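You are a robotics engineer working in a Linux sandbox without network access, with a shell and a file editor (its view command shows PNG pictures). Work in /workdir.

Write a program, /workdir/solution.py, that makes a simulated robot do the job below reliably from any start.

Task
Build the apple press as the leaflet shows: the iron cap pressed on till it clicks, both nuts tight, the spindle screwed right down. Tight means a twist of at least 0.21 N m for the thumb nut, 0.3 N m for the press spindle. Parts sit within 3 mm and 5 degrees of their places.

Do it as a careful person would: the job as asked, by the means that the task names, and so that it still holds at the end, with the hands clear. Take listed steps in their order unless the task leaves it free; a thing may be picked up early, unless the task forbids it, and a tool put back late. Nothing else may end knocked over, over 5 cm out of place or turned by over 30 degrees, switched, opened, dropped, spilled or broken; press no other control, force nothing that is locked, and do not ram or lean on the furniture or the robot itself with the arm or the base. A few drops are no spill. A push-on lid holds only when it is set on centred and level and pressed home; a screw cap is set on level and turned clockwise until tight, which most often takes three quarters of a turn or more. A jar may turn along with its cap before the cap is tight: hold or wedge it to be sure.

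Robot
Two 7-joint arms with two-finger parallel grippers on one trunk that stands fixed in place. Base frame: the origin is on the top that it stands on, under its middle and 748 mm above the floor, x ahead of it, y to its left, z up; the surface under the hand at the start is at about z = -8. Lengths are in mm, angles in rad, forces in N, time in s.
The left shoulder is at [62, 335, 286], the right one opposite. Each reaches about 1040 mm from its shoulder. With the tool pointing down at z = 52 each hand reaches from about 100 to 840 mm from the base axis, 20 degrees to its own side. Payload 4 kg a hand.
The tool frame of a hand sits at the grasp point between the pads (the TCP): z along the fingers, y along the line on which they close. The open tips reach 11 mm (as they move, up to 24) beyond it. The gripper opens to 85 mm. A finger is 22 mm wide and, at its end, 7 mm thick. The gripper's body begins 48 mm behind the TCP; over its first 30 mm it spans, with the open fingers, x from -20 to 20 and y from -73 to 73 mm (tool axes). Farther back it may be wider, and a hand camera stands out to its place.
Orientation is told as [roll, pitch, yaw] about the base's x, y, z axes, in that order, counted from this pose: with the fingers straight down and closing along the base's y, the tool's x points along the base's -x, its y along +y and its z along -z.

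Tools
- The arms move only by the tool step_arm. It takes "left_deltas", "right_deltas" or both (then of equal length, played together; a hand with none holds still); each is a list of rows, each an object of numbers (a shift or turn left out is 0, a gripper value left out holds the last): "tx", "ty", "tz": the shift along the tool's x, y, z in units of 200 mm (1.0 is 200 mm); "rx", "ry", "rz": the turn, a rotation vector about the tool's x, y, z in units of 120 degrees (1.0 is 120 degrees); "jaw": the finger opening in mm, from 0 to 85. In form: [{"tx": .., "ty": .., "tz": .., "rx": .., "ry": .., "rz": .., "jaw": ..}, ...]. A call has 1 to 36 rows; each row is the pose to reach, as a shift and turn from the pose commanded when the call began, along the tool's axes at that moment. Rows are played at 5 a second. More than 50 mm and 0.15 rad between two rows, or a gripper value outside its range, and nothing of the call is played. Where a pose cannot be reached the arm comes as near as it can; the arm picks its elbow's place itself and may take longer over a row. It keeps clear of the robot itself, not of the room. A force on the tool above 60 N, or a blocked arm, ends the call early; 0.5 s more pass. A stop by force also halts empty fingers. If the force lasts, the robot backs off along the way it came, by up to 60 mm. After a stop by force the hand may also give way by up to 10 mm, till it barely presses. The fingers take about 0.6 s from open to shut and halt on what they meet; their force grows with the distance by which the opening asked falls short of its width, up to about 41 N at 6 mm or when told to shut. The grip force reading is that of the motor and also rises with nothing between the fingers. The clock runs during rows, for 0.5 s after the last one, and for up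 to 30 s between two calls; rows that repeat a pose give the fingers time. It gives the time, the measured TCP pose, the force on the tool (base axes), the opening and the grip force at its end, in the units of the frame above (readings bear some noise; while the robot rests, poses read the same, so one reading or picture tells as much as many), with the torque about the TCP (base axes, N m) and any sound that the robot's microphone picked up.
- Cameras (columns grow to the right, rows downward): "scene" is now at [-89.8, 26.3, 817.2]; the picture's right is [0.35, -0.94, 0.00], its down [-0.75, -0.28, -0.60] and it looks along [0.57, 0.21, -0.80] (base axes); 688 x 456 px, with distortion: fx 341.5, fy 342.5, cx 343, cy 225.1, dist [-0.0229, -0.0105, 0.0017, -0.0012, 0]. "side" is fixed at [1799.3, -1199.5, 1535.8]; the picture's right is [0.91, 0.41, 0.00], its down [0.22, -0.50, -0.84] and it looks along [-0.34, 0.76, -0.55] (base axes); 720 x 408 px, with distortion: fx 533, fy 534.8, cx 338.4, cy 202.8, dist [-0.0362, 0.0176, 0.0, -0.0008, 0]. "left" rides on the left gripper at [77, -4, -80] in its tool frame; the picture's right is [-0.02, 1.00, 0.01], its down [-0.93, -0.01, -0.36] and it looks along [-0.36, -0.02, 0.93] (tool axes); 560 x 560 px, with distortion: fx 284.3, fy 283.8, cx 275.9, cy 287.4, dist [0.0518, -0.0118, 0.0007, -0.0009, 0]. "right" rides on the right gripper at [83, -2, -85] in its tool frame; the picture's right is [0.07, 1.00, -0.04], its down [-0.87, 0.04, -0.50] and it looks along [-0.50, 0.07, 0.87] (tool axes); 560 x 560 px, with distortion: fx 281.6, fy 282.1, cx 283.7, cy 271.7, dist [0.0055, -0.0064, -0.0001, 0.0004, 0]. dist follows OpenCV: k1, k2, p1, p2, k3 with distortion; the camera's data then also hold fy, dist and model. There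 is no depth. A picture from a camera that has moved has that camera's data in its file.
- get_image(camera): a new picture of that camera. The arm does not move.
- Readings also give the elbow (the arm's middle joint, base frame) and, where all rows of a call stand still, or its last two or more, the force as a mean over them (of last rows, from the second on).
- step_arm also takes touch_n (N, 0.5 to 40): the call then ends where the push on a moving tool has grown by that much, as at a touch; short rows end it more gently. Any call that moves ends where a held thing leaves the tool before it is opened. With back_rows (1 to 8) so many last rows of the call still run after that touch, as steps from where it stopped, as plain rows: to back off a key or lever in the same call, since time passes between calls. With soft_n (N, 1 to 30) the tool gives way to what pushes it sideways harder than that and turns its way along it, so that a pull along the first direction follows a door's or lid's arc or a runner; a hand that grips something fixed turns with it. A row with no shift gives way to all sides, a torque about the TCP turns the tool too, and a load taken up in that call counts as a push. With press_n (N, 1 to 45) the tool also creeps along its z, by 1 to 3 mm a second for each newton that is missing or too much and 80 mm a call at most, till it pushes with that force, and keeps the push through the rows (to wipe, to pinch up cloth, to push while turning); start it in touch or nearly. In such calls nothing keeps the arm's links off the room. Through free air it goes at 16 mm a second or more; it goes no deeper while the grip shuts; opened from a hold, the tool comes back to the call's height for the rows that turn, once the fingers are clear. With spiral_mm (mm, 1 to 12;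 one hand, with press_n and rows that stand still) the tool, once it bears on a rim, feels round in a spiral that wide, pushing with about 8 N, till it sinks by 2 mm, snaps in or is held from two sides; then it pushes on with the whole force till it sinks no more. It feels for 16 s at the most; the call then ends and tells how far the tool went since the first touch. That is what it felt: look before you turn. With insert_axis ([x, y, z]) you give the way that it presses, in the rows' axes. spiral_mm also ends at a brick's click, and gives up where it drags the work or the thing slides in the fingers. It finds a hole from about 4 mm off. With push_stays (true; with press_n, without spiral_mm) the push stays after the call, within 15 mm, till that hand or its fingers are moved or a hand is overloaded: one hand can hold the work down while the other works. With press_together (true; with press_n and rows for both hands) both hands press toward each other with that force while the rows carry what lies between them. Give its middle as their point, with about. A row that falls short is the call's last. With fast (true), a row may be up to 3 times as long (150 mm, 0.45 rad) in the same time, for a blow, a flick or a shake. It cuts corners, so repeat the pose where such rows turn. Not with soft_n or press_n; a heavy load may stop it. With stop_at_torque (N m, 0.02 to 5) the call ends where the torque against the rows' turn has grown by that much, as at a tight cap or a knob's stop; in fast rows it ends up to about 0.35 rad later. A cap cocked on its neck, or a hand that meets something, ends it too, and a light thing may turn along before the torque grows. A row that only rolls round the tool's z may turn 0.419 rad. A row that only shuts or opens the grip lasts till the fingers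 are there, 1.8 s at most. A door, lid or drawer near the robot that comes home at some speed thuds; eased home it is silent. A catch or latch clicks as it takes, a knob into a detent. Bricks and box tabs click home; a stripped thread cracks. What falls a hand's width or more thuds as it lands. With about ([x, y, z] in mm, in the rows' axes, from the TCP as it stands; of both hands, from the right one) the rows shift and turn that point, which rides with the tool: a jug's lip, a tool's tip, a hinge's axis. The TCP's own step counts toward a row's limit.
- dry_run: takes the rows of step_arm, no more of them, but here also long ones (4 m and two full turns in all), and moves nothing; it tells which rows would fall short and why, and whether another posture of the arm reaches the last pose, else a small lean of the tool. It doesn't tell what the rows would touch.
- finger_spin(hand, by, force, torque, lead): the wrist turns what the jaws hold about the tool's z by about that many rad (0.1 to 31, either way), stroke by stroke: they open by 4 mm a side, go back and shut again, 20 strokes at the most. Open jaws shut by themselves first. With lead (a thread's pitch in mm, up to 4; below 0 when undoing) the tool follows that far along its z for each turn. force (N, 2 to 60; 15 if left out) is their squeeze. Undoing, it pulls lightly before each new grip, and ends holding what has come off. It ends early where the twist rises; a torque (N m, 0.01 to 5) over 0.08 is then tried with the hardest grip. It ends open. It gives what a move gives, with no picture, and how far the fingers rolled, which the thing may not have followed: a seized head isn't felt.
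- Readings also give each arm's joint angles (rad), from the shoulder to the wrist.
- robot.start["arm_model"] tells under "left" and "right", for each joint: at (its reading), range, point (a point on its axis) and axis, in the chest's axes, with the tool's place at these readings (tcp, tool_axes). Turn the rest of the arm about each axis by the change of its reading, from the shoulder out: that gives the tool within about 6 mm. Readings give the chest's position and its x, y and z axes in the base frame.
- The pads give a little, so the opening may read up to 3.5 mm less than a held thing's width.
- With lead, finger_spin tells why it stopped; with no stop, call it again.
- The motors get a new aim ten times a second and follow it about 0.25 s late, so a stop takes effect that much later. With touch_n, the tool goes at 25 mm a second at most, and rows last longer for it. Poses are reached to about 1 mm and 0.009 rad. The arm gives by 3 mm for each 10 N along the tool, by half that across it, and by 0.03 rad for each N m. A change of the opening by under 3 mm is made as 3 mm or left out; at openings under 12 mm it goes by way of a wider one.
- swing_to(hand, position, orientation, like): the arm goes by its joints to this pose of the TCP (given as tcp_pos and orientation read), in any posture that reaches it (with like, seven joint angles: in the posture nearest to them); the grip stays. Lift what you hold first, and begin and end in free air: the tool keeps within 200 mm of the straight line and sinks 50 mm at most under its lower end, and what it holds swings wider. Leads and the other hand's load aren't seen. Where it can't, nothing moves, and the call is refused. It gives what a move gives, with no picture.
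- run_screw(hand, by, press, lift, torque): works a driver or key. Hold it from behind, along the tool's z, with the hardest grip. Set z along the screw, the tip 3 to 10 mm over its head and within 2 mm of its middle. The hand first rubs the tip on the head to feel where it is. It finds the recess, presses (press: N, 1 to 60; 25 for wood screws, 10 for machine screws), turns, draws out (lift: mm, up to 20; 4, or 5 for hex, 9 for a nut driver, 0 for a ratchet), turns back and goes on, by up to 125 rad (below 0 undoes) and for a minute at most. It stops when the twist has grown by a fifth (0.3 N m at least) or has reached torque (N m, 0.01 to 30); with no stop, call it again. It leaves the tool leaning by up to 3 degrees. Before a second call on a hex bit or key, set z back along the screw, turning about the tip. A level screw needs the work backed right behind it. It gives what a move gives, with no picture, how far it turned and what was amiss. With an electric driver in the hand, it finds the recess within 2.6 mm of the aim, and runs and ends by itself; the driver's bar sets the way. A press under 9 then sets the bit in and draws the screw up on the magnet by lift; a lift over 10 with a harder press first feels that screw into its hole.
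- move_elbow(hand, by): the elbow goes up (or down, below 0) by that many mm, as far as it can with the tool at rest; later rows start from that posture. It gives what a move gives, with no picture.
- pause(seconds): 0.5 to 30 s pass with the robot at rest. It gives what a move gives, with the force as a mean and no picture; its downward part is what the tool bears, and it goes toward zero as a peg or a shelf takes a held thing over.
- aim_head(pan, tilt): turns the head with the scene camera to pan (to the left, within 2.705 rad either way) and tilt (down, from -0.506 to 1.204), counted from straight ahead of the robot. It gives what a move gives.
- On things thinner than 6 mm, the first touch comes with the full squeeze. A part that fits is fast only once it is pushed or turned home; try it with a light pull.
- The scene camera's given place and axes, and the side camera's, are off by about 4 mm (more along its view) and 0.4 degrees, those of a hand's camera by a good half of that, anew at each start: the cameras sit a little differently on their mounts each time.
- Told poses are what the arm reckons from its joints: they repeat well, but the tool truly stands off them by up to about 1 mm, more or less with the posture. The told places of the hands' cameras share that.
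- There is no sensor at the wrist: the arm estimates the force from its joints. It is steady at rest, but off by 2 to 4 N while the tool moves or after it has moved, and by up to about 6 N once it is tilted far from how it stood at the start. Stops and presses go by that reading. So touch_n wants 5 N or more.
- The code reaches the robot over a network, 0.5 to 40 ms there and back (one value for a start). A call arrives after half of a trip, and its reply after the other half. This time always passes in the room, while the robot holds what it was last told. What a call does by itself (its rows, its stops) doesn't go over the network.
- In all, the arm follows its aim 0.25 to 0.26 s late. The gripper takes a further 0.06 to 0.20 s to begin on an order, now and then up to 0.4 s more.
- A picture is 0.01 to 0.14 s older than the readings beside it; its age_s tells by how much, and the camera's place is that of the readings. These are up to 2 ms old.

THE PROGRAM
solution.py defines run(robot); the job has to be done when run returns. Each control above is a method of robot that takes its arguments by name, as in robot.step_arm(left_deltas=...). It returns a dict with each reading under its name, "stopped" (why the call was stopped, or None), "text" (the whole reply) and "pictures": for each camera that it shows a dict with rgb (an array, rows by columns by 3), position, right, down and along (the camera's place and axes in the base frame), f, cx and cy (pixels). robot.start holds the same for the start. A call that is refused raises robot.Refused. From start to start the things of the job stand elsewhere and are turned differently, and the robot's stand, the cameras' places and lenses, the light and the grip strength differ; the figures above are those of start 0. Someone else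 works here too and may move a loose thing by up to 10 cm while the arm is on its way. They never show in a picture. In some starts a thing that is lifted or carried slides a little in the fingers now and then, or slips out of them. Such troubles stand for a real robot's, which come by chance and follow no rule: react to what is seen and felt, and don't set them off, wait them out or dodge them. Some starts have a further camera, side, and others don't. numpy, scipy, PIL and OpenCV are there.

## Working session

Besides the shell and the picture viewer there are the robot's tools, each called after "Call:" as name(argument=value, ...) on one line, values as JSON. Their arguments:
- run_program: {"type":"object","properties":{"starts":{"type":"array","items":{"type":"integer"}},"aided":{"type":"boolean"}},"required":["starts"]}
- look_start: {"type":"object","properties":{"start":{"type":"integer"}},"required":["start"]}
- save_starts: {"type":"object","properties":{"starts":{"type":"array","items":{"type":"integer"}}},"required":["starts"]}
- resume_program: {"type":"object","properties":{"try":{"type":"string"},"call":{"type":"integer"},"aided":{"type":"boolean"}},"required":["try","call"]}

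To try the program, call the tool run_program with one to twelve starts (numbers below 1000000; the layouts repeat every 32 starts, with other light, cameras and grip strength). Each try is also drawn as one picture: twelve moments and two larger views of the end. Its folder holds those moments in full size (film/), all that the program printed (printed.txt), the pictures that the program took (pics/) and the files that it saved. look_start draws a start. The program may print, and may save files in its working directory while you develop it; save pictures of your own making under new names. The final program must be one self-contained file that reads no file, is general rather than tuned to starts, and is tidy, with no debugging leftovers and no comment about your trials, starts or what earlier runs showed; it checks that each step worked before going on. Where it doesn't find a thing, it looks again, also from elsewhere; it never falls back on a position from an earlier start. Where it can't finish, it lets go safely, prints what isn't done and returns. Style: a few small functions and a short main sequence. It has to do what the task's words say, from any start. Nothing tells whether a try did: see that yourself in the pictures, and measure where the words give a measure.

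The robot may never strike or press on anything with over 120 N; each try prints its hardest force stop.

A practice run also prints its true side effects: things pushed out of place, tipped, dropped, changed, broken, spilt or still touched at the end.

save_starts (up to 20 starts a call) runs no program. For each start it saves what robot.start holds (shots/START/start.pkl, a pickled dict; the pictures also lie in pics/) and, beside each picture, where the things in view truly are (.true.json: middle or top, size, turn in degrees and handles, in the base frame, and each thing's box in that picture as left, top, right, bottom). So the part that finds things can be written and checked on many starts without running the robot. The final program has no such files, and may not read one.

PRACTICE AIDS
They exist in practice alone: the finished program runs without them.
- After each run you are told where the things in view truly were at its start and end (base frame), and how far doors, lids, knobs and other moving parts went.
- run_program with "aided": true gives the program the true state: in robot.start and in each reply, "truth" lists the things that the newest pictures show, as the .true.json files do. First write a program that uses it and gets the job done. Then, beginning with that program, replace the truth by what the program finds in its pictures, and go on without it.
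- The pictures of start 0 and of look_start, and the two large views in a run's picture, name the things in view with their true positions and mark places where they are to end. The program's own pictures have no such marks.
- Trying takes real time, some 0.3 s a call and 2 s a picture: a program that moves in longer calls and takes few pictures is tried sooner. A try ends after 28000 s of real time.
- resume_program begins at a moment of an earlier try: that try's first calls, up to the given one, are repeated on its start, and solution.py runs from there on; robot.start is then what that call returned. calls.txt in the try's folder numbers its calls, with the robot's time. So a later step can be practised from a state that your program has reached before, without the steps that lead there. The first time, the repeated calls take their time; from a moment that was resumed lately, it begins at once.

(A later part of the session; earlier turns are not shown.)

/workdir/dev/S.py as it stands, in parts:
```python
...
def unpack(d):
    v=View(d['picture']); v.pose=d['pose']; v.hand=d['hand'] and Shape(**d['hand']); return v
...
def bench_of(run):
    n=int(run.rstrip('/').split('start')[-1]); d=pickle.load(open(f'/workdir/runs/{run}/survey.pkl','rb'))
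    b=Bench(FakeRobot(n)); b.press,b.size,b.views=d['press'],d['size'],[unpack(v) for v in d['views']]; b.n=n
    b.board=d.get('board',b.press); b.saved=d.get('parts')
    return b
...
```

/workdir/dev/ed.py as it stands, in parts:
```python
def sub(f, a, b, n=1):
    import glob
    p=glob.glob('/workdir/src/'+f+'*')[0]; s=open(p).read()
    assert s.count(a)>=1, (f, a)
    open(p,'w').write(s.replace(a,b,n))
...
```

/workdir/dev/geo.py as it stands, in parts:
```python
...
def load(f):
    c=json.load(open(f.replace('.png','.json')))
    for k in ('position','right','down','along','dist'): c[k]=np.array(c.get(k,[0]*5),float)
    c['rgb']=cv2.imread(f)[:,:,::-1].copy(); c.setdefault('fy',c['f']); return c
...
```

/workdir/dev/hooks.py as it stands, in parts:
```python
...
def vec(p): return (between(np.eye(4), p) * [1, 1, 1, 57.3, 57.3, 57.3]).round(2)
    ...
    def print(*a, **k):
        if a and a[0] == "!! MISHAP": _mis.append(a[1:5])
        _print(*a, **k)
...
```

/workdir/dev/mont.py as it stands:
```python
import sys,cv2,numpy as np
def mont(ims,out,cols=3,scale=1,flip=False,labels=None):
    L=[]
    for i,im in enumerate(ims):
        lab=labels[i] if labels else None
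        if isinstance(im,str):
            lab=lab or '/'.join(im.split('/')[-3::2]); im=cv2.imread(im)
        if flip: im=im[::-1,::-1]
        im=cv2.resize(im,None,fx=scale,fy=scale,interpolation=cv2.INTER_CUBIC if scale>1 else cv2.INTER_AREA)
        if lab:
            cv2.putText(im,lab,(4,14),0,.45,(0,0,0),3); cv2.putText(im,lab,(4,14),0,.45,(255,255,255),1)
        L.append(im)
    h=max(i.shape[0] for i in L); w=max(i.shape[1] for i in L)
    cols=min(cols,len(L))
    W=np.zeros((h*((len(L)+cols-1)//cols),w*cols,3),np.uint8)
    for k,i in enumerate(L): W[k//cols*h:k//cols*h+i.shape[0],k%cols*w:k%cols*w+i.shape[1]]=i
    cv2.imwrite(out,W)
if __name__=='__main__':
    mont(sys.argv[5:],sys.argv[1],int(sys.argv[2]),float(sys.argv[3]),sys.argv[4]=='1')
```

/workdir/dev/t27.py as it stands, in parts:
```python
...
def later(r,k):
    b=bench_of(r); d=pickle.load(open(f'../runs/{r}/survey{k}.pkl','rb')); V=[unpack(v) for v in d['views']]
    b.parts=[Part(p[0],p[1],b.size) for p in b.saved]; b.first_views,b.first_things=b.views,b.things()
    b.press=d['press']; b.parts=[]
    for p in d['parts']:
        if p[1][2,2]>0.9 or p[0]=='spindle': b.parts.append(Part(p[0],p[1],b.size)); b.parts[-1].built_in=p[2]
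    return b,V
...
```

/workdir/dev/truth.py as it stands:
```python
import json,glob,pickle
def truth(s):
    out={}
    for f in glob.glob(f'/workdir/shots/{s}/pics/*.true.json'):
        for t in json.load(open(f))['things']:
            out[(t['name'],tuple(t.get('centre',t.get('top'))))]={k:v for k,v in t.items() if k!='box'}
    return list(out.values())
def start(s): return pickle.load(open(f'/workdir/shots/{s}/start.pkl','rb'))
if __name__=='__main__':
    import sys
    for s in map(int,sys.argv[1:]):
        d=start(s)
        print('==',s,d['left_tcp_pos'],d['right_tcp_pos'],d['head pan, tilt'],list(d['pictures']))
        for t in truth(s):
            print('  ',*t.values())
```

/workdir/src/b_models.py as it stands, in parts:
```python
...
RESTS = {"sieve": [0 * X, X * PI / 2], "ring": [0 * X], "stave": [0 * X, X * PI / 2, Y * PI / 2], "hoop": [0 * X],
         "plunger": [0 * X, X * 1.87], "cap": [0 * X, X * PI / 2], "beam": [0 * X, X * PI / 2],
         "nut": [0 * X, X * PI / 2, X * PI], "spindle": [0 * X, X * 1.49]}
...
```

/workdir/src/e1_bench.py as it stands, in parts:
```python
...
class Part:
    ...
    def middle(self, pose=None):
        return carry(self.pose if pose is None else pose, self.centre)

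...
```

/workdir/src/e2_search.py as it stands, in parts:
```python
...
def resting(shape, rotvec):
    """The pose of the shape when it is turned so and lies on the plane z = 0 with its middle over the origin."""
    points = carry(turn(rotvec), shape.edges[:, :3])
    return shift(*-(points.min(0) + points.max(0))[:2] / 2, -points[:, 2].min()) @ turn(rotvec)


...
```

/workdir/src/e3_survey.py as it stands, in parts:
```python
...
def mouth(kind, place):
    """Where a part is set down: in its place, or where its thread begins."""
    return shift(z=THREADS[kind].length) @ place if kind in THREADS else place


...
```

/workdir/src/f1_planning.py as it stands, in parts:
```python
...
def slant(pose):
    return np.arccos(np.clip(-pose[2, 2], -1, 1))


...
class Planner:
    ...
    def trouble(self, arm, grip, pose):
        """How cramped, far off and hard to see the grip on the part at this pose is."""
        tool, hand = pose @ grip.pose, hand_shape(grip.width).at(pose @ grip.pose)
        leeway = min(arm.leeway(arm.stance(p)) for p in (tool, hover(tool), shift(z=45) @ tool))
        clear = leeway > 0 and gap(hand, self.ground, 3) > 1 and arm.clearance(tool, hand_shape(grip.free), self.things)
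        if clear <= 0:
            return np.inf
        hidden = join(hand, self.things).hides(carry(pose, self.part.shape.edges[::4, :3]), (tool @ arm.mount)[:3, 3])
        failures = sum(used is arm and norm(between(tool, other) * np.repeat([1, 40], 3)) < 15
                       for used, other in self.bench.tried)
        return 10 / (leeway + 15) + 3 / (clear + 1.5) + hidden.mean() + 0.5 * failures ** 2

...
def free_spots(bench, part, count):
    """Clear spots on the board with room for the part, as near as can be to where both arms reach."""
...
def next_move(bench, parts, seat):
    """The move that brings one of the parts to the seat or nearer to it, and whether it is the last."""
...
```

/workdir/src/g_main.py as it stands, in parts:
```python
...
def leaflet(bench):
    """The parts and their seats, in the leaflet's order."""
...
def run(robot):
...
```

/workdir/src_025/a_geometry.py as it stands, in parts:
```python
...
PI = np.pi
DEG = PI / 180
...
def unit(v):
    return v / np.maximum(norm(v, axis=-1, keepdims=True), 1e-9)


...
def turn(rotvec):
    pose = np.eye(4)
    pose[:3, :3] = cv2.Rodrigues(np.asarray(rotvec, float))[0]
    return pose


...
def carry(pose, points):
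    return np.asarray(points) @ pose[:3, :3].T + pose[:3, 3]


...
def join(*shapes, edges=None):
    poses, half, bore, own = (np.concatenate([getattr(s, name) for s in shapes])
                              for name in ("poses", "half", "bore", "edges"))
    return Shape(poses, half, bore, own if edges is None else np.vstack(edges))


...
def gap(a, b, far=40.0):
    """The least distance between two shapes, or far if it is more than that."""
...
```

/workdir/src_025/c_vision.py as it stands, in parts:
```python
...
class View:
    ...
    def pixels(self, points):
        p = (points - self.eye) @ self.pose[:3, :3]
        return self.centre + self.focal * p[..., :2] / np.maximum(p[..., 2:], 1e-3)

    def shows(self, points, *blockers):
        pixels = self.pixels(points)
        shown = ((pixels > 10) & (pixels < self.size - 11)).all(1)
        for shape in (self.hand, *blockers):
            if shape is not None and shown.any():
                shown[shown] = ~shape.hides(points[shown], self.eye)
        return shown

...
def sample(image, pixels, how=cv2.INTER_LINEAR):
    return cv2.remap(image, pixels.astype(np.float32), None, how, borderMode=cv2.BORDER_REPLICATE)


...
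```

```bash
cd /workdir/dev && cat S.py t27.py t29.py t20.py t15.py ed.py; ls ../runs | tail -30
```

```text
import glob,sys,time,pickle
sys.path.insert(0,'/workdir/dev')
for _f in sorted(glob.glob('/workdir/src/*.py')): exec(compile(open(_f).read(),_f,'exec'))
from geo import load
from mont import mont
from truth import truth,start
np.set_printoptions(suppress=True,linewidth=170,precision=2)
def overlay(view,shapes,size=300,blockers=None,pad=10,full=False):
    E=np.vstack([view.edges_of(s,blockers) for s in shapes]); uv=view.pixels(E[:,:3])
    if full or not len(uv): lo=np.zeros(2); k=size/view.size.max()
    else: lo=uv.min(0)-pad; k=size/(uv.max(0)+pad-lo).max()
    im=cv2.warpAffine(np.clip(view.image[:,:,::-1],0,255).astype(np.uint8),np.array([[k,0,-k*lo[0]],[0,k,-k*lo[1]]]),(size,size),flags=cv2.INTER_CUBIC)
    for a in np.round((uv-lo)*k).astype(int):
        if k>1.5: cv2.circle(im,tuple(a),1,(255,0,0),-1)
        else: im[min(a[1],size-1),min(a[0],size-1)]=(255,60,0)
    return im
del run
exec(open('/workdir/dev/hooks.py').read())
def unpack(d):
    v=View(d['picture']); v.pose=d['pose']; v.hand=d['hand'] and Shape(**d['hand']); return v
class FakeRobot:
    def __init__(s,n): s.start=start(n%32)
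def bench_of(run):
    n=int(run.rstrip('/').split('start')[-1]); d=pickle.load(open(f'/workdir/runs/{run}/survey.pkl','rb'))
    b=Bench(FakeRobot(n)); b.press,b.size,b.views=d['press'],d['size'],[unpack(v) for v in d['views']]; b.n=n
    b.board=d.get('board',b.press); b.saved=d.get('parts')
    return b
import json
from PIL import Image
def pic(run,n):
    f=glob.glob(f'/workdir/runs/{run}/pics/{int(n):03d}_*.png')[0]
    d=json.load(open(f[:-3]+'json')); d['rgb']=np.array(Image.open(f).convert('RGB'))
    return View(d,pickle.load(open(f'/workdir/runs/{run}/survey.pkl','rb'))['errors']['right' in f])
# offline take_stock on later surveys
from S import *
from multiprocessing import Pool
import io,contextlib
cv2.setNumThreads(1)
if '-v' in sys.argv: VERBOSE=sys.argv.remove('-v')
def later(r,k):
    b=bench_of(r); d=pickle.load(open(f'../runs/{r}/survey{k}.pkl','rb')); V=[unpack(v) for v in d['views']]
    b.parts=[Part(p[0],p[1],b.size) for p in b.saved]; b.first_views,b.first_things=b.views,b.things()
    b.press=d['press']; b.parts=[]
    for p in d['parts']:
        if p[1][2,2]>0.9 or p[0]=='spindle': b.parts.append(Part(p[0],p[1],b.size)); b.parts[-1].built_in=p[2]
    return b,V
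def one(a):
    r,k=a.split(':'); b,V=later(r,k); f=io.StringIO(); t=time.process_time()
    with contextlib.redirect_stdout(f): take_stock(b,V)
    pickle.dump([(p.kind,p.pose,p.built_in) for p in b.parts],open(f'../runs/{r}/parts{k}.pkl','wb'))
    return f"{a} n={len(b.parts)} {time.process_time()-t:.0f}s\n"+f.getvalue()
if __name__=='__main__':
    for r in Pool(2).imap(one,sys.argv[1:]): print(r,end='',flush=True)
# offline plan for fallen parts
from t27 import *
def one(a):
    r,k,step=a.split(':'); b,V=later(r,k); b.parts=[]
    for p in pickle.load(open(f'../runs/{r}/parts{k}.pkl','rb')): b.parts.append(Part(p[0],p[1],b.size)); b.parts[-1].built_in=p[2]
    kind,seat=leaflet(b)[int(step)]; out=[a]
    for p in [p for p in b.parts if p.kind==kind and p.pose[2,2]<0.97]:
        for n in range(5):
            t=time.process_time()
            try: m,last=next_move(b,[p],seat._replace(pose=mouth(kind,seat.pose)))
            except Failed as e: out.append(f'FAIL({time.process_time()-t:.0f}s)'); break
            s0,s1=round(slant(m.part.pose@m.grip.pose)/DEG),round(slant(m.seat.pose@m.grip.pose)/DEG)
            out.append(f'{kind[:2]}{m.arm.side[0].upper()}{s0}/{s1}w{m.grip.width:.0f}c{m.grip.cost:.1f}'+('' if last else f'>{m.seat.pose[2,:3].round()}')+f'({time.process_time()-t:.0f}s)')
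            b.arm=m.arm; p.pose=m.seat.pose
            if last: b.parts.remove(p); break
        out.append('|')
    return ' '.join(out)
for r in Pool(2).imap(one,sys.argv[1:]): print(r,flush=True)
from S import *
from multiprocessing import Pool
import io,contextlib
cv2.setNumThreads(1)
H={'stave':57.5,'ring':4.4,'sieve':22,'hoop':8.5,'plunger':58,'beam':11,'cap':7.3}
def one(r):
    b=bench_of(r); f=io.StringIO(); t=time.process_time()
    with contextlib.redirect_stdout(f): take_stock(b,b.views)
    pickle.dump([(p.kind,p.pose) for p in b.parts],open(f'../runs/{r}/parts.pkl','wb'))
    err=[]
    for q in truth(b.n%32):
        k=NAMES.get(q['name'])
        P=[p for p in b.parts if p.kind==k]
        if P:
            d=lambda p:norm((carry(p.pose,Z*H[k]*b.size)-q['centre'])[:2]); p=min(P,key=d); tl=np.arccos(min(1,p.pose[2,2]))/DEG
            if d(p)>2.5 or abs(tl-q.get('tilt',0))>2: err.append(f"{k}:{d(p):.1f}mm,{tl:.0f}/{q.get('tilt',0)}")
    err+=[f"nut{np.arccos(min(1,p.pose[2,2]))/DEG:.0f}" for p in b.parts if p.kind=='nut' and p.pose[2,2]<0.9995]
    err+=[f"sp z{p.pose[2,3]-b.press[2,3]:.1f} {p.pose[2,0]:.2f} {p.pose[2,2]:.2f}" for p in b.parts if p.kind=='spindle']
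    return r[9:]+f' n={len(b.parts)} '+' '.join(l.split()[1][:3]+l.split()[2][1:] for l in f.getvalue().splitlines())+f' {" ".join(err)} {time.process_time()-t:.0f}s'
for r in Pool(2).imap(one,sys.argv[1:]): print(r.replace('np.float64',''),flush=True)
# offline dry run of the planner
from S import *
from multiprocessing import Pool
cv2.setNumThreads(1)
def one(r):
    b=bench_of(r); b.parts=[Part(k,p,b.size) for k,p in pickle.load(open(f'../runs/{r}/parts.pkl','rb'))]; b.arms[0].calibrated=True
    out=[r[4:]]; t0=time.process_time()
    for kind,seat in leaflet(b):
        for n in range(4):
            P=sorted((p for p in b.parts if p.kind==kind and not p.built_in),key=lambda p:norm(p.pose[:3,3]-seat.pose[:3,3]))
            if not P: out.append(kind+':MISSING'); break
            t=time.process_time()
            try: m,last=next_move(b,P,seat._replace(pose=mouth(kind,seat.pose)))
            except Failed as e: out.append(kind+':FAIL'); P[0].pose=seat.pose; P[0].built_in=True; break
            s0,s1=round(slant(m.part.pose@m.grip.pose)/DEG),round(slant(m.seat.pose@m.grip.pose)/DEG); t=time.process_time()-t
            out.append(kind[:2]+m.arm.side[0].upper()+(f'{s0}/{s1}' if max(s0,s1)>4 else '')+(f'c{m.grip.cost:.0f}' if m.grip.cost else '')+('' if last else '>')+(f'({t:.0f}s)' if t>5 else ''))
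            b.arm=m.arm; m.arm.calibrated=True; m.part.pose=m.seat.pose
            if last: m.part.built_in=True; break
    return ' '.join(out)+f' {time.process_time()-t0:.0f}s'
runs=sys.argv[1:] or [r.split('/')[2] for r in sorted(glob.glob('../runs/01[01]_*/parts.pkl'))]
for r in Pool(2).imap(one,runs): print(r,flush=True)

def sub(f, a, b, n=1):
    import glob
    p=glob.glob('/workdir/src/'+f+'*')[0]; s=open(p).read()
    assert s.count(a)>=1, (f, a)
    open(p,'w').write(s.replace(a,b,n))
def span(f, start, end, new):
    import glob
    p=glob.glob('/workdir/src/'+f+'*')[0]; s=open(p).read()
    i=s.index(start); j=s.index(end,i) if end else len(s)
    open(p,'w').write(s[:i]+new+s[j:])
019_start35
019_start36
019_start39
020_start1
020_start13
020_start14
020_start2
020_start3
020_start6
021_start40
021_start42
021_start43
021_start44
021_start45
021_start65
021_start66
023_start45
024_start45
025_start46
025_start47
025_start48
025_start49
025_start50
025_start51
025_start52
025_start53
025_start54
025_start55
025_start56
025_start57
```

```bash
cd /workdir/runs && for d in 025*; do echo == $d; grep -a SUMMARY $d/printed.txt | cut -c1-900; done; ls 025*50 2>/dev/null | head -20
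```

```text
== 025_start46
SUMMARY [] [(598.8, 'heard: snap')] cpu 143 real 2985
== 025_start47
SUMMARY [(17, 1, "Failed('the nut did not come up')", 936.3)] [(611.1, 'heard: snap'), (936.3, 'stopped in row 7 (left hand): the held thing left ')] cpu 191 real 3444
== 025_start48
SUMMARY [(12, 1, "Failed('stopped in row 5 (right hand): the held thing left the tool; the commanded pose is now the measured one')", 503.6)] [(503.6, 'stopped in row 5 (right hand): the held thing left'), (660.2, 'heard: snap')] cpu 163 real 3263
== 025_start49
SUMMARY [] [(618.9, 'heard: snap')] cpu 157 real 3036
== 025_start50
SUMMARY [(0, 1, "Failed('the sieve was lost or the arm was blocked')", 173.7), (0, 2, "Failed('the sieve cannot be gripped where it lies')", 224.8), (0, 3, "Failed('the fingers missed the sieve')", 350.4), (0, 4, "Failed('the sieve cannot be gripped where it lies')", 429.6), (0, 5, "Failed('the sieve cannot be gripped where it lies')", 507.7)] [(169.9, 'stopped in row 1 (right hand): the held thing left')] cpu 453 real 1579
== 025_start51
SUMMARY [(8, 1, "Failed('stopped in row 11 (right hand): the held thing left the tool; the commanded pose is now the measured one')", 393.1), (11, 1, "Failed('the stave cannot be gripped where it lies')", 571.5), (11, 2, "Failed('the stave cannot be gripped where it lies')", 643.0), (11, 3, "Failed('the stave cannot be gripped where it lies')", 713.1), (11, 4, "Failed('the stave is no longer where it was')", 835.8), (11, 5, "Failed('the stave cannot be gripped where it lies')", 882.0)] [(393.1, 'heard: thud'), (393.1, 'stopped in row 11 (right hand): the held thing lef')] cpu 511 real 2262
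== 025_start52
SUMMARY [(7, 1, "Failed('stopped in row 18 (left hand): the held thing left the tool; the commanded pose is now the measured one')", 347.3), (11, 1, "Failed('the stave cannot be gripped where it lies')", 538.6), (11, 2, "Failed('the stave cannot be gripped where it lies')", 606.2), (11, 3, "Failed('the stave is no longer where it was')", 714.2), (11, 4, "Failed('the stave cannot be gripped where it lies')", 768.8), (11, 5, "Failed('the stave cannot be gripped where it lies')", 842.8)] [(347.3, 'heard: thud'), (347.3, 'stopped in row 18 (left hand): the held thing left')] cpu 553 real 2077
== 025_start53
SUMMARY [] [(598.4, 'heard: snap')] cpu 154 real 3131
== 025_start54
SUMMARY [(9, 1, "Failed('stopped in row 18 (right hand): the held thing left the tool; the commanded pose is now the measured one')", 427.0), (10, 1, "Failed('stopped in row 4 (right hand): the held thing left the tool; the commanded pose is now the measured one')", 562.5), (10, 2, "Failed('the stave cannot be gripped where it lies')", 613.2), (10, 3, "Failed('the stave cannot be gripped where it lies')", 686.9), (10, 4, "Failed('the stave cannot be gripped where it lies')", 764.1), (10, 5, "Failed('the stave cannot be gripped where it lies')", 838.9)] [(427.0, 'heard: thud'), (427.0, 'stopped in row 18 (right hand): the held thing lef'), (562.5, 'stopped in row 4 (right hand): the held thing left')] cpu 415 real 2140
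== 025_start55
SUMMARY [(9, 1, "Failed('the stave does not show in the fingers')", 419.6), (9, 2, "Failed('the stave does not show in the fingers')", 560.2)] [(834.5, 'heard: snap')] cpu 227 real 3686
== 025_start56
SUMMARY [(8, 1, "Failed('stopped in row 4 (left hand): the held thing left the tool; the commanded pose is now the measured one')", 421.6)] [(421.6, 'stopped in row 4 (left hand): the held thing left '), (722.1, 'heard: snap')] cpu 216 real 3928
== 025_start57
SUMMARY [] [(621.5, 'heard: snap')] cpu 152 real 3533
calls.txt
film
film.png
parts2.pkl
pics
printed.txt
solution.py
survey.pkl
survey2.pkl
survey3.pkl
```

```bash
cd /workdir && cat dev/t28.py dev/at.py | head -60; grep -a -n "" runs/025_start50/printed.txt | sed -n 1,60p | cut -c1-220; ls runs/025_start50/pics | grep png | head -60 | tr '\n' ' '
```

```text
from t27 import *
ims=[]
for r,k,kind in (('025_start51',2,'stave'),('025_start50',2,'nut'),('025_start51',2,'spindle'),('025_start54',3,'spindle')):
    b,V=later(r,k); P=[p for p in pickle.load(open(f'../runs/{r}/parts{k}.pkl','rb')) if p[0]==kind and p[1][2,2]<0.9]
    p=Part(kind,P[0][1],b.size); b.parts=[q for q in b.parts if q.kind!='spindle']; c=p.middle(); S=Search(b,V)
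    W=sorted((v for v in V if v.shows(c[None])[0]),key=lambda v:norm(v.eye-c))[:6]
    print(r,kind,'like',S.likeness(p,[p.pose]),np.nanmedian(np.vstack([tints(v,carry(p.pose,core(p.shape))) for v in V]),0)-S.board,[round(support(p.shape.at(p.pose),[v],b.things())[0],2) for v in W])
    ims+=[overlay(v,[p.shape.at(p.pose)],300,b.things(),pad=14) for v in (W*4)[:4]]
mont(ims,'../view/a.png',4)
# at.py RUN t0 t1 [x0,y0,x1,y1] [scale] [cols]: the pictures taken between two times -> view/a.png
import sys,glob,cv2
sys.path.insert(0,'/workdir/dev')
from mont import mont
def pics(run,t0,t1):
    T=[float(l.split()[1]) for l in open(f'/workdir/runs/{run}/calls.txt') if 'get_image' in l]
    F=sorted((f for f in glob.glob(f'/workdir/runs/{run}/pics/*.png') if '/000_' not in f),key=lambda f:int(f.split('/')[-1].split('_')[0]))
    return [(t,f) for t,f in zip(T,F) if t0<=t<=t1]
if __name__=='__main__':
    a=sys.argv[1:]+[None]*3; P=pics(a[0],float(a[1]),float(a[2])); x0,y0,x1,y1=map(int,(a[3] or '0,0,560,560').split(','))
    mont([cv2.imread(f)[y0:y1,x0:x1] for t,f in P],'/workdir/view/a.png',int(a[5] or 4),float(a[4] or .7),labels=[f"{t} {f.split('/')[-1]}" for t,f in P])
1:       press spotted 0.7
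2:       seen z 4.3
3:       press [488.7  -12.32   4.39   0.     0.    42.3 ] 0.926 [-0.74 -0.29 -2.56 -0.01 -0.04 -0.07] [ 2.67 -1.84 -1.99 -0.42 -0.22  0.07] (0.77, 5097) (0.73, 3496)
4:       found hoop 0.7 [326.  87.   4.  -0.  -0.  42.]
5:       found beam 0.52 [ 747. -118.    5.   -0.    0.  144.]
6:       found ring 0.7 [449. 202.   5.   0.  -0.  42.]
7:       found plunger 0.47 [229. 216.   4.  -0.   0.  42.]
8:       found stave 0.5 [ 571. -195.    5.    0.    0.  136.]
9:       found stave 0.49 [ 567. -154.    4.    0.   -0.  132.]
10:       found stave 0.48 [ 668. -120.    5.   -0.    0.  135.]
11:       found cap 0.58 [393. 370.   5.  -4.   4.  43.]
12:       found nut 0.58 [609. 100.   4.   0.  -0.  42.]
13:       found nut 0.57 [648.  52.   4.  -0.   0.  42.]
14:       found spindle 0.41 [314. 329.   8.  78. -65. -65.]
15:       found sieve 0.55 [512. 154.   4.  -0.   0. 135.]
16:== sieve right 0 0 0.0 True
17:       pregrasp [0.69 0.86 0.01 0.01 0.02 0.36] (0.62, 84)
18: 158.4 at [-0.05  0.34 -0.64 -0.06 -0.08 -0.  ] f [-1.3 -1.5  2.4] t [ 0.12 -0.34  0.26] o 20.9 0.0 []
19: 159.5 shut 3.7 [ 0.45  0.64 -0.44  0.26  0.09  0.05] f [-0.7 -1.5  1.8] t [ 0.2  -0.16  0.07] o 3.6 24.5 []
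20:       hold [-0.05  0.02 -0.18  0.09  0.32 -0.  ] 0.58
21:       host [-0.65  0.43  0.61  0.    0.   -0.11] (0.91, 574)
22:  ** 169.9 stopped in row 1 (right hand): the held thing left the tool; the commanded pose is now the measured one
23:       down [-0.37  0.27 -3.31 -0.26 -0.08  0.03] [-0.4 -0.2  1.3]
24:!! MISHAP 0 1 Failed('the sieve was lost or the arm was blocked') 173.7 []
25:       in seat? [ 0.47  0.27 -0.9  -0.72  0.33 -0.09] 0.14
26:       gone nut 0.2 [608.42 100.37   9.95]
27:       gone spindle 0.36 [255.97 321.83   4.48]
28:       gone sieve 0.11 [512.36 160.    24.8 ]
29:       found nut 0.51 [ 998. -205.    5.   73.   34.   30.]
30:       found spindle 0.36 [314. 330.   8.  78. -64. -64.]
31:       found sieve 0.46 [583.  68.   6.  36. 105. 106.]
32:!! MISHAP 0 2 Failed('the sieve cannot be gripped where it lies') 224.8 []
33:       in seat? [ 0.61  0.45 -1.79 -0.9   0.58  1.24] 0.16
34:       gone nut 0.08 [ 997.88 -207.82    6.61]
35:       gone spindle 0.42 [256.06 321.86   4.58]
36:       gone sieve 0.43 [595.14  84.42   6.33]
37:       found nut 0.48 [888.  21.   5.  79.  33.  29.]
38:       found spindle 0.43 [314. 329.   9.  78. -65. -65.]
39:       found sieve 0.69 [584.  69.   6.  27.  75. 123.]
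40:== sieve left 64 15 0.0 True
41:       pregrasp [ 1.35 -0.49  0.88  0.14  1.34  0.76] (0.72, 86)
42: 349.5 at [ 0.72  1.15  2.19 -0.33 -0.34  0.24] f [1.3 7.7 2.1] t [-0.52  0.25  0.12] o 20.9 0.2 []
43: 350.4 shut 3.7 [-0.18 -0.35  0.09 -0.43  0.14  0.2 ] f [-1.6  3.8 -1.6] t [-0.44  0.17  0.25] o 0.0 23.3 []
44:!! MISHAP 0 3 Failed('the fingers missed the sieve') 350.4 []
45:       in seat? [-0.52 -0.2  -0.61 -0.27 -0.68  1.31] 0.15
46:       gone plunger 0.37 [229.69 215.74  29.13]
47:       gone stave 0.45 [ 753.84 -214.67   57.69]
48:       gone nut 0.25 [889.42  18.61   6.87]
49:       gone spindle 0.42 [256.34 321.     4.65]
50:       gone sieve 0.01 [597.38  78.8   10.95]
51:       found plunger 0.37 [230. 216.   4.  -0.   0.  42.]
52:       found stave 0.44 [ 754. -215.    4.    0.   -0.  132.]
53:       found nut 0.39 [598.  75.   5.   0.  -0.  42.]
54:       found spindle 0.42 [315. 328.   9.  78. -65. -65.]
55:       found sieve 0.38 [158. 187.   1.  85.  34.  32.]
56:!! MISHAP 0 4 Failed('the sieve cannot be gripped where it lies') 429.6 []
57:       in seat? [-0.04  0.03 -0.45 -0.03 -0.15  1.37] 0.13
58:       gone stave 0.43 [ 653.7  -248.57   57.73]
59:       gone plunger 0.43 [229.87 215.8   29.37]
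60:       gone stave 0.43 [ 754.12 -214.88   57.75]
000_left.png 000_right.png 000_scene.png 000_side.png 009_left.png 013_left.png 018_left.png 021_left.png 023_left.png 027_left.png 031_left.png 044_right.png 048_right.png 050_right.png 054_right.png 056_right.png 059_right.png 061_right.png 063_right.png 066_right.png 068_right.png 072_right.png 075_right.png 082_right.png 094_right.png 097_right.png 102_right.png 105_right.png 108_right.png 113_right.png 116_right.png 119_right.png 123_right.png 126_right.png 130_right.png 137_right.png 141_right.png 145_right.png 148_right.png 151_right.png 154_right.png 158_right.png 161_right.png 164_right.png 167_right.png 170_right.png 182_left.png 196_left.png 202_left.png 205_left.png 210_left.png 214_left.png 218_left.png 221_left.png 225_left.png 228_left.png 231_left.png 235_left.png 241_left.png 244_left.png 
```

```bash
cd /workdir/dev && cat > t30.py <<'E'
from S import *
b=bench_of('025_start50'); P=[p for p in b.saved if p[0]=='sieve'][0]; p=Part('sieve',P[1],b.size)
ims=[]
def rect(v,pose,s):
    xs,zs=np.meshgrid(np.arange(-20,20,0.1),np.arange(48,-4,-0.1))
    side=np.sign((v.eye-pose[:3,3])@pose[:3,1])
    g=carry(pose,np.dstack([xs,0*xs+2*side,zs])*s); return np.uint8(sample(v.image,v.pixels(g),cv2.INTER_CUBIC).clip(0,255))[:,:,::-1].copy()
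W=sorted((v for v in b.views if v.shows(p.middle()[None])[0]),key=lambda v:-abs(unit(v.eye-p.middle())@p.pose[:3,1])/norm(v.eye-p.middle()))[:2]
ims+=[rect(v,p.pose,b.size) for v in W]
d=pickle.load(open('../runs/025_start50/survey2.pkl','rb')); V=[unpack(v) for v in d['views']]
P=[q for q in pickle.load(open('../runs/025_start50/parts2.pkl','rb')) if q[0]=='sieve'][0]; p.pose=P[1]
W=sorted((v for v in V if v.shows(p.middle()[None])[0]),key=lambda v:-abs(unit(v.eye-p.middle())@p.pose[:3,1])/norm(v.eye-p.middle()))[:2]
ims+=[rect(v,p.pose,b.size) for v in W]
mont(ims,'../view/a.png',4)
E
python3 t30.py
```

```text
(no output)
```

View /workdir/view/a.png

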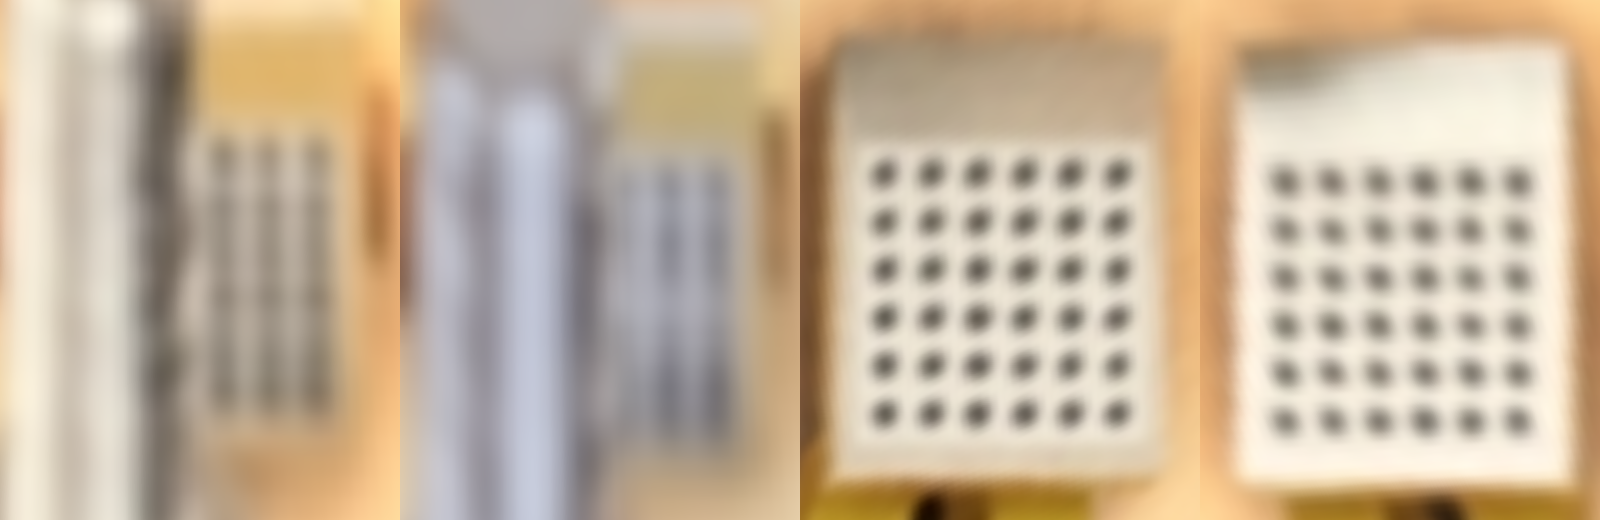

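```bash
cd /workdir/dev && python3 - <<'E'
from ed import *
sub('f1_','gap(hand, self.ground, 3) > 1 and','gap(hand, self.ground, 3) > 0.4 and')
E
cat > t31.py <<'E'
# plans from every rest (and upside down) for each kind
from S import *
from multiprocessing import Pool
cv2.setNumThreads(1)
def one(a):
    r,kind=a; b=bench_of(r); b.parts=[Part(p[0],p[1],b.size) for p in b.saved]
    for k,seat in leaflet(b):
        p=[p for p in b.parts if p.kind==k and not p.built_in][0]
        if k==kind: break
        p.pose,p.built_in=seat.pose,True
    out=[r,kind]
    for rv in RESTS[kind][1:]+[X*PI]*(kind in('cap','hoop','ring')):
      for h in (0.3,2.4,4.5)[:1 if rv[0]==PI else 3]:
        p.pose=free_spots(b,p,3)[-1]@turn(Z*h)@resting(p.shape,rv); out.append(f'\n   {rv.round(1)} {h}:')
        for n in range(5):
            t=time.process_time()
            try: m,last=next_move(b,[p],seat._replace(pose=mouth(kind,seat.pose)))
            except Failed as e: out.append(f'FAIL({time.process_time()-t:.0f}s)'); break
            s0,s1=round(slant(m.part.pose@m.grip.pose)/DEG),round(slant(m.seat.pose@m.grip.pose)/DEG)
            out.append(f'{m.arm.side[0].upper()}{s0}/{s1}w{m.grip.width:.0f}c{m.grip.cost:.1f}'+('' if last else f'>{m.seat.pose[2,:3].round()}')+f'({time.process_time()-t:.0f}s)')
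            b.arm=m.arm; p.pose=m.seat.pose
            if last: break
    return ' '.join(out)
for r in Pool(2).imap(one,[(sys.argv[1],k) for k in sys.argv[2:]]): print(r,flush=True)
E
timeout 560 python3 t29.py 025_start50:2:0 & timeout 560 python3 t31.py 025_start50 sieve; wait
```

```text
025_start50:2:0 siL27/0w31c5.2>[0. 1. 0.](45s) siL45/45w31c8.7(2s) |
025_start50 sieve 
   [1.6 0.  0. ] 0.3: L0/0w31c4.9>[0. 1. 0.](44s) L45/45w31c8.4(2s) 
   [1.6 0.  0. ] 2.4: L0/0w31c5.2>[0. 1. 0.](43s) L45/45w31c8.4(2s) 
   [1.6 0.  0. ] 4.5: L0/0w31c4.9>[0. 1. 0.](43s) L45/45w31c8.4(2s)
```

```bash
cd /workdir/dev && cat > t32.py <<'E'
from t27 import *
import cProfile,pstats
r,k,step=sys.argv[1].split(':'); b,V=later(r,k); b.parts=[]
for p in pickle.load(open(f'../runs/{r}/parts{k}.pkl','rb')): b.parts.append(Part(p[0],p[1],b.size)); b.parts[-1].built_in=p[2]
kind,seat=leaflet(b)[int(step)]
p=[p for p in b.parts if p.kind==kind and p.pose[2,2]<0.97][0]
print(vec(inv(b.press)@p.pose), carry(inv(b.press),p.middle()), p.pose[2,:3])
cProfile.run("m,last=next_move(b,[p],seat._replace(pose=mouth(kind,seat.pose)))","/tmp/prof")
print(last, m.grip.width, m.grip.cost, slant(p.pose@m.grip.pose), slant(m.seat.pose@m.grip.pose))
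pstats.Stats("/tmp/prof").sort_stats("cumtime").print_stats(22)
E
timeout 560 python3 t32.py 025_start50:2:0 > /tmp/a.txt & timeout 560 python3 t32.py 025_start52:2:11 > /tmp/b.txt; wait; cut -c1-150 /tmp/a.txt /tmp/b.txt | grep -v '^$'
```

```text
[160.83   1.06  20.54  93.75 -80.5  -49.64] [142.84  -1.67  11.38] [-0.    0.89 -0.45]
False 30.549226793016665 5.233333333333333 0.46681010720125876 0.0
Tue Jan  5 01:18:37 2027    /tmp/prof
         100840845 function calls (100427105 primitive calls) in 70.247 seconds
   Ordered by: cumulative time
   List reduced from 235 to 22 due to restriction <22>
   ncalls  tottime  percall  cumtime  percall filename:lineno(function)
        1    0.000    0.000   70.247   70.247 {built-in method builtins.exec}
        1    0.030    0.030   70.247   70.247 <string>:1(<module>)
        1    0.000    0.000   70.217   70.217 /workdir/src/f1_planning.py:111(next_move)
       34    0.213    0.006   70.169    2.064 /workdir/src/f1_planning.py:66(best)
   139605    0.654    0.000   68.994    0.000 /workdir/src/f1_planning.py:46(cost)
    68948    0.526    0.000   67.401    0.001 /workdir/src/f1_planning.py:34(trouble)
        7    0.000    0.000   66.838    9.548 /workdir/src/f1_planning.py:116(<genexpr>)
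536955/123267    0.165    0.000   51.781    0.000 {built-in method builtins.min}
   275792    0.222    0.000   51.689    0.000 /workdir/src/f1_planning.py:37(<genexpr>)
   206976    2.086    0.000   32.897    0.000 /workdir/src/d_arm.py:88(stance)
   207500    0.459    0.000   26.084    0.000 /workdir/src/d_arm.py:84(unrolled)
   207524    0.925    0.000   21.060    0.000 /workdir/src/a_geometry.py:46(frame)
   208584    1.977    0.000   18.756    0.000 /workdir/src/d_arm.py:102(leeway)
  1879099    3.622    0.000   10.789    0.000 /workdir/src/a_geometry.py:30(unit)
    33070    2.458    0.000   10.649    0.000 /workdir/src/a_geometry.py:166(gap)
   418390    2.803    0.000    9.106    0.000 /workdir/src/d_arm.py:78(elbow_for)
  2537994    6.787    0.000    6.787    0.000 {method 'reduce' of 'numpy.ufunc' objects}
    50303    1.543    0.000    6.615    0.000 /workdir/src/a_geometry.py:136(distance)
[-49.1  135.81   9.06  60.36 -29.1  115.98] [-21.65 100.8   40.42] [0.82 0.01 0.58]
False 8.51918589560607 3.166666666666667 0.5267419369444911 0.08726646259971634
Tue Jan  5 01:21:40 2027    /tmp/prof
         328305493 function calls (326951936 primitive calls) in 253.303 seconds
   Ordered by: cumulative time
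   List reduced from 236 to 22 due to restriction <22>
   ncalls  tottime  percall  cumtime  percall filename:lineno(function)
        1    0.000    0.000  253.304  253.304 {built-in method builtins.exec}
        1    0.115    0.115  253.303  253.303 <string>:1(<module>)
        1    0.000    0.000  253.188  253.188 /workdir/src/f1_planning.py:111(next_move)
       61    0.668    0.011  253.086    4.149 /workdir/src/f1_planning.py:66(best)
   427690    2.198    0.000  247.542    0.001 /workdir/src/f1_planning.py:46(cost)
   225560    1.739    0.000  242.213    0.001 /workdir/src/f1_planning.py:34(trouble)
       31    0.001    0.000  234.368    7.560 /workdir/src/f1_planning.py:116(<genexpr>)
1724851/371491    0.564    0.000  173.677    0.000 {built-in method builtins.min}
   902240    0.755    0.000  173.366    0.000 /workdir/src/f1_planning.py:37(<genexpr>)
   677240    6.971    0.000  110.447    0.000 /workdir/src/d_arm.py:88(stance)
   679375    1.548    0.000   87.682    0.000 /workdir/src/d_arm.py:84(unrolled)
   679393    3.102    0.000   70.812    0.000 /workdir/src/a_geometry.py:46(frame)
   683600    6.627    0.000   62.933    0.000 /workdir/src/d_arm.py:102(leeway)
    78045    7.438    0.000   49.654    0.001 /workdir/src/a_geometry.py:166(gap)
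    16348    0.175    0.000   41.535    0.003 /workdir/src/d_arm.py:113(clearance)
   129855    6.520    0.000   37.986    0.000 /workdir/src/a_geometry.py:136(distance)
  6171159   12.132    0.000   36.175    0.000 /workdir/src/a_geometry.py:30(unit)
  7717713   36.084    0.000   36.084    0.000 {method 'reduce' of 'numpy.ufunc' objects}
  1379323    9.464    0.000   30.737    0.000 /workdir/src/d_arm.py:78(elbow_for)
```

```bash
cd /workdir && grep -a -n -B12 -A22 "MISHAP 9 1" runs/025_start55/printed.txt | cut -c1-200; grep -a -n -B8 -A22 "MISHAP 9 2" runs/025_start55/printed.txt | cut -c1-200; cd dev; python3 at.py 025_start55 400 440 0,0,560,560 0.7 4
```

```text
81-       pregrasp [-0.08 -0.11  0.02  0.13 -0.08 -0.14] (0.69, 91)
82- 387.7 at [ 0.51  0.1   0.63 -0.35 -0.04  0.2 ] f [-0.5 -0.5 -0.4] t [ 0.08 -0.13  0.22] o 25.6 0.0 []
83- 388.8 shut 8.7 [ 0.31  0.3   0.33 -0.35 -0.04  0.2 ] f [-0.6 -0.6  0. ] t [ 0.07 -0.13  0.28] o 8.8 37.2 []
84-       hold [-0.09 -0.14 -0.11 -0.02  0.27 -0.  ] 0.8
85-       host [-0.03 -0.37 -0.32  0.    0.    0.26] (0.68, 604)
86-       down [-0.01 -0.14  0.92 -0.02  0.13  0.07] [-1.6 -1.5  4.4]
87-       seated [ 0.21  0.1   0.74  0.21  0.08 -0.35] 0.71
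88-== stave right 30 30 0.0 True
89-       pregrasp [-0.69 -0.32  0.02  0.03 -0.09  0.52] (0.69, 87)
90- 411.9 at [-0.17 -0.13  0.02  0.05 -0.05  0.15] f [-2.8 -2.1  1.1] t [ 0.22 -0.34  0.59] o 25.6 0.0 []
91- 413.0 shut 8.7 [-0.57  0.17 -0.08 -0.25 -0.07  0.15] f [-1.1 -0.3  0. ] t [ 0.03 -0.21  0.21] o 8.8 36.9 []
92-       hold [-0.  0. -0.  0.  0. -0.] 0.0
93:!! MISHAP 9 1 Failed('the stave does not show in the fingers') 419.6 []
94-       hold [ 0.09 -0.1  -0.97 -0.06  0.07  0.01] 0.77
95-       host [-0.42 -0.03  2.84  0.    0.    0.05] (0.67, 408)
96-       down [ 0.35 -0.42 -2.51  0.06  0.04  0.4 ] [-1.4 -1.4  1.5]
97-       in seat? [-0.58 -0.58 -0.79 -0.93  0.9  -0.41] 0.16
98-       gone spindle 0.33 [289.74 178.63  11.87]
99-       found spindle 0.33 [ 324.  128.    7.   35. -103. -114.]
100-== stave right 30 30 0.0 True
101-       pregrasp [-0.7  -0.33  0.03  0.01 -0.12  0.44] (0.71, 89)
102- 526.4 at [ 0.47 -0.07  0.3   0.14 -0.02 -0.27] f [-1.2 -0.4  0.5] t [-0.14 -0.21  0.21] o 25.2 0.1 []
103- 527.5 shut 8.7 [ 0.37  0.03  0.1   0.14 -0.02 -0.27] f [-1.1 -0.4  0.5] t [-0.14 -0.2   0.22] o 8.8 36.3 []
104-       hold [ 3.14 -0.33 -0.1   0.02  3.52 -0.12] 0.33
105-       host [-0.72  0.34 -0.1   0.    0.   -0.1 ] (0.61, 742)
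106-       down [-0.05  0.98 16.93  0.23  0.17 -0.11] [-2.  -0.2 -0.3]
107- 559.1 spiral  f [-4.8 -3.1  7.4] t [ 0.08 -0.4   0.19] o 8.8 36.9 ['the right tool went since the first touch: [-0.8, 0.6, -1.1]']
108-       down [-0.01  0.39 16.07  0.33  0.57 -1.26]
109-       hold [ 0.38 -0.12 -2.8   0.01  3.44 -0.11] 0.29
110-!! MISHAP 9 2 Failed('the stave does not show in the fingers') 560.2 []
111-       hold [-3.36  0.15 -1.19 -0.04 -2.76 -0.02] 0.76
112-       host [-0.64  0.03  2.55  0.    0.    0.07] (0.66, 415)
113-       down [-0.08 -0.3  -2.24  0.15  0.25 -0.21] [-0.9 -1.1  0.9]
114-       in seat? [-0.47 -0.35 -0.63 -0.64  0.07 -0.12] 0.16
115-       gone spindle 0.35 [290.04 178.61  11.96]
102- 526.4 at [ 0.47 -0.07  0.3   0.14 -0.02 -0.27] f [-1.2 -0.4  0.5] t [-0.14 -0.21  0.21] o 25.2 0.1 []
103- 527.5 shut 8.7 [ 0.37  0.03  0.1   0.14 -0.02 -0.27] f [-1.1 -0.4  0.5] t [-0.14 -0.2   0.22] o 8.8 36.3 []
104-       hold [ 3.14 -0.33 -0.1   0.02  3.52 -0.12] 0.33
105-       host [-0.72  0.34 -0.1   0.    0.   -0.1 ] (0.61, 742)
106-       down [-0.05  0.98 16.93  0.23  0.17 -0.11] [-2.  -0.2 -0.3]
107- 559.1 spiral  f [-4.8 -3.1  7.4] t [ 0.08 -0.4   0.19] o 8.8 36.9 ['the right tool went since the first touch: [-0.8, 0.6, -1.1]']
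108-       down [-0.01  0.39 16.07  0.33  0.57 -1.26]
109-       hold [ 0.38 -0.12 -2.8   0.01  3.44 -0.11] 0.29
110:!! MISHAP 9 2 Failed('the stave does not show in the fingers') 560.2 []
111-       hold [-3.36  0.15 -1.19 -0.04 -2.76 -0.02] 0.76
112-       host [-0.64  0.03  2.55  0.    0.    0.07] (0.66, 415)
113-       down [-0.08 -0.3  -2.24  0.15  0.25 -0.21] [-0.9 -1.1  0.9]
114-       in seat? [-0.47 -0.35 -0.63 -0.64  0.07 -0.12] 0.16
115-       gone spindle 0.35 [290.04 178.61  11.96]
116-       found spindle 0.35 [ 324.  128.    7.   35. -103. -114.]
117-== stave right 30 30 1.3 True
118-       pregrasp [-0.32 -0.08  0.02  0.05  0.07  0.55] (0.73, 87)
119- 666.2 at [-0.4  -0.58 -0.03 -0.23  0.05 -0.13] f [-2.5 -1.8 -0.6] t [-0.02 -0.4   0.31] o 25.6 0.0 []
120- 667.2 shut 8.7 [-0.3  -0.38  0.77  0.22  0.01 -0.16] f [-1.6 -1.7  1.1] t [ 0.05 -0.25  0.35] o 8.4 37.1 []
121-       hold [-0.11 -0.22 -0.43  0.09  0.28  0.06] 0.67
122-       host [ 0.21 -0.18 -0.15  0.    0.   -0.09] (0.63, 776)
123-       down [-0.97 -0.11  1.12  0.04  0.19 -0.03] [-2.5  0.   6. ]
124-       seated [-0.84  0.27  0.89 -0.03  0.14 -0.08] 0.7
125-== stave right 0 0 0.0 True
126-       pregrasp [-0.01  0.13 -0.01  0.1  -0.08 -0.17] (0.7, 87)
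127- 696.4 at [ 0.    0.38 -0.07  0.04  0.09 -0.1 ] f [-0.2  1.  -1.4] t [-0.23 -0.07  0.23] o 25.6 0.0 []
128- 697.5 shut 8.7 [ 0.    0.48  0.03  0.04  0.09 -0.1 ] f [-0.1  1.1 -1.2] t [-0.25 -0.05  0.23] o 8.8 36.9 []
129-       hold [ 0.36 -0.08 -0.68  0.11 -0.15 -0.01] 0.78
130-       host [-0.24 -0.16 -0.64  0.    0.    0.  ] (0.63, 714)
131-       down [ 0.41  0.11  1.52  0.11 -0.02 -0.43] [-0.8  0.7  5.3]
132-       seated [ 0.09  0.35  0.84  0.2   0.07 -0.14] 0.72
```

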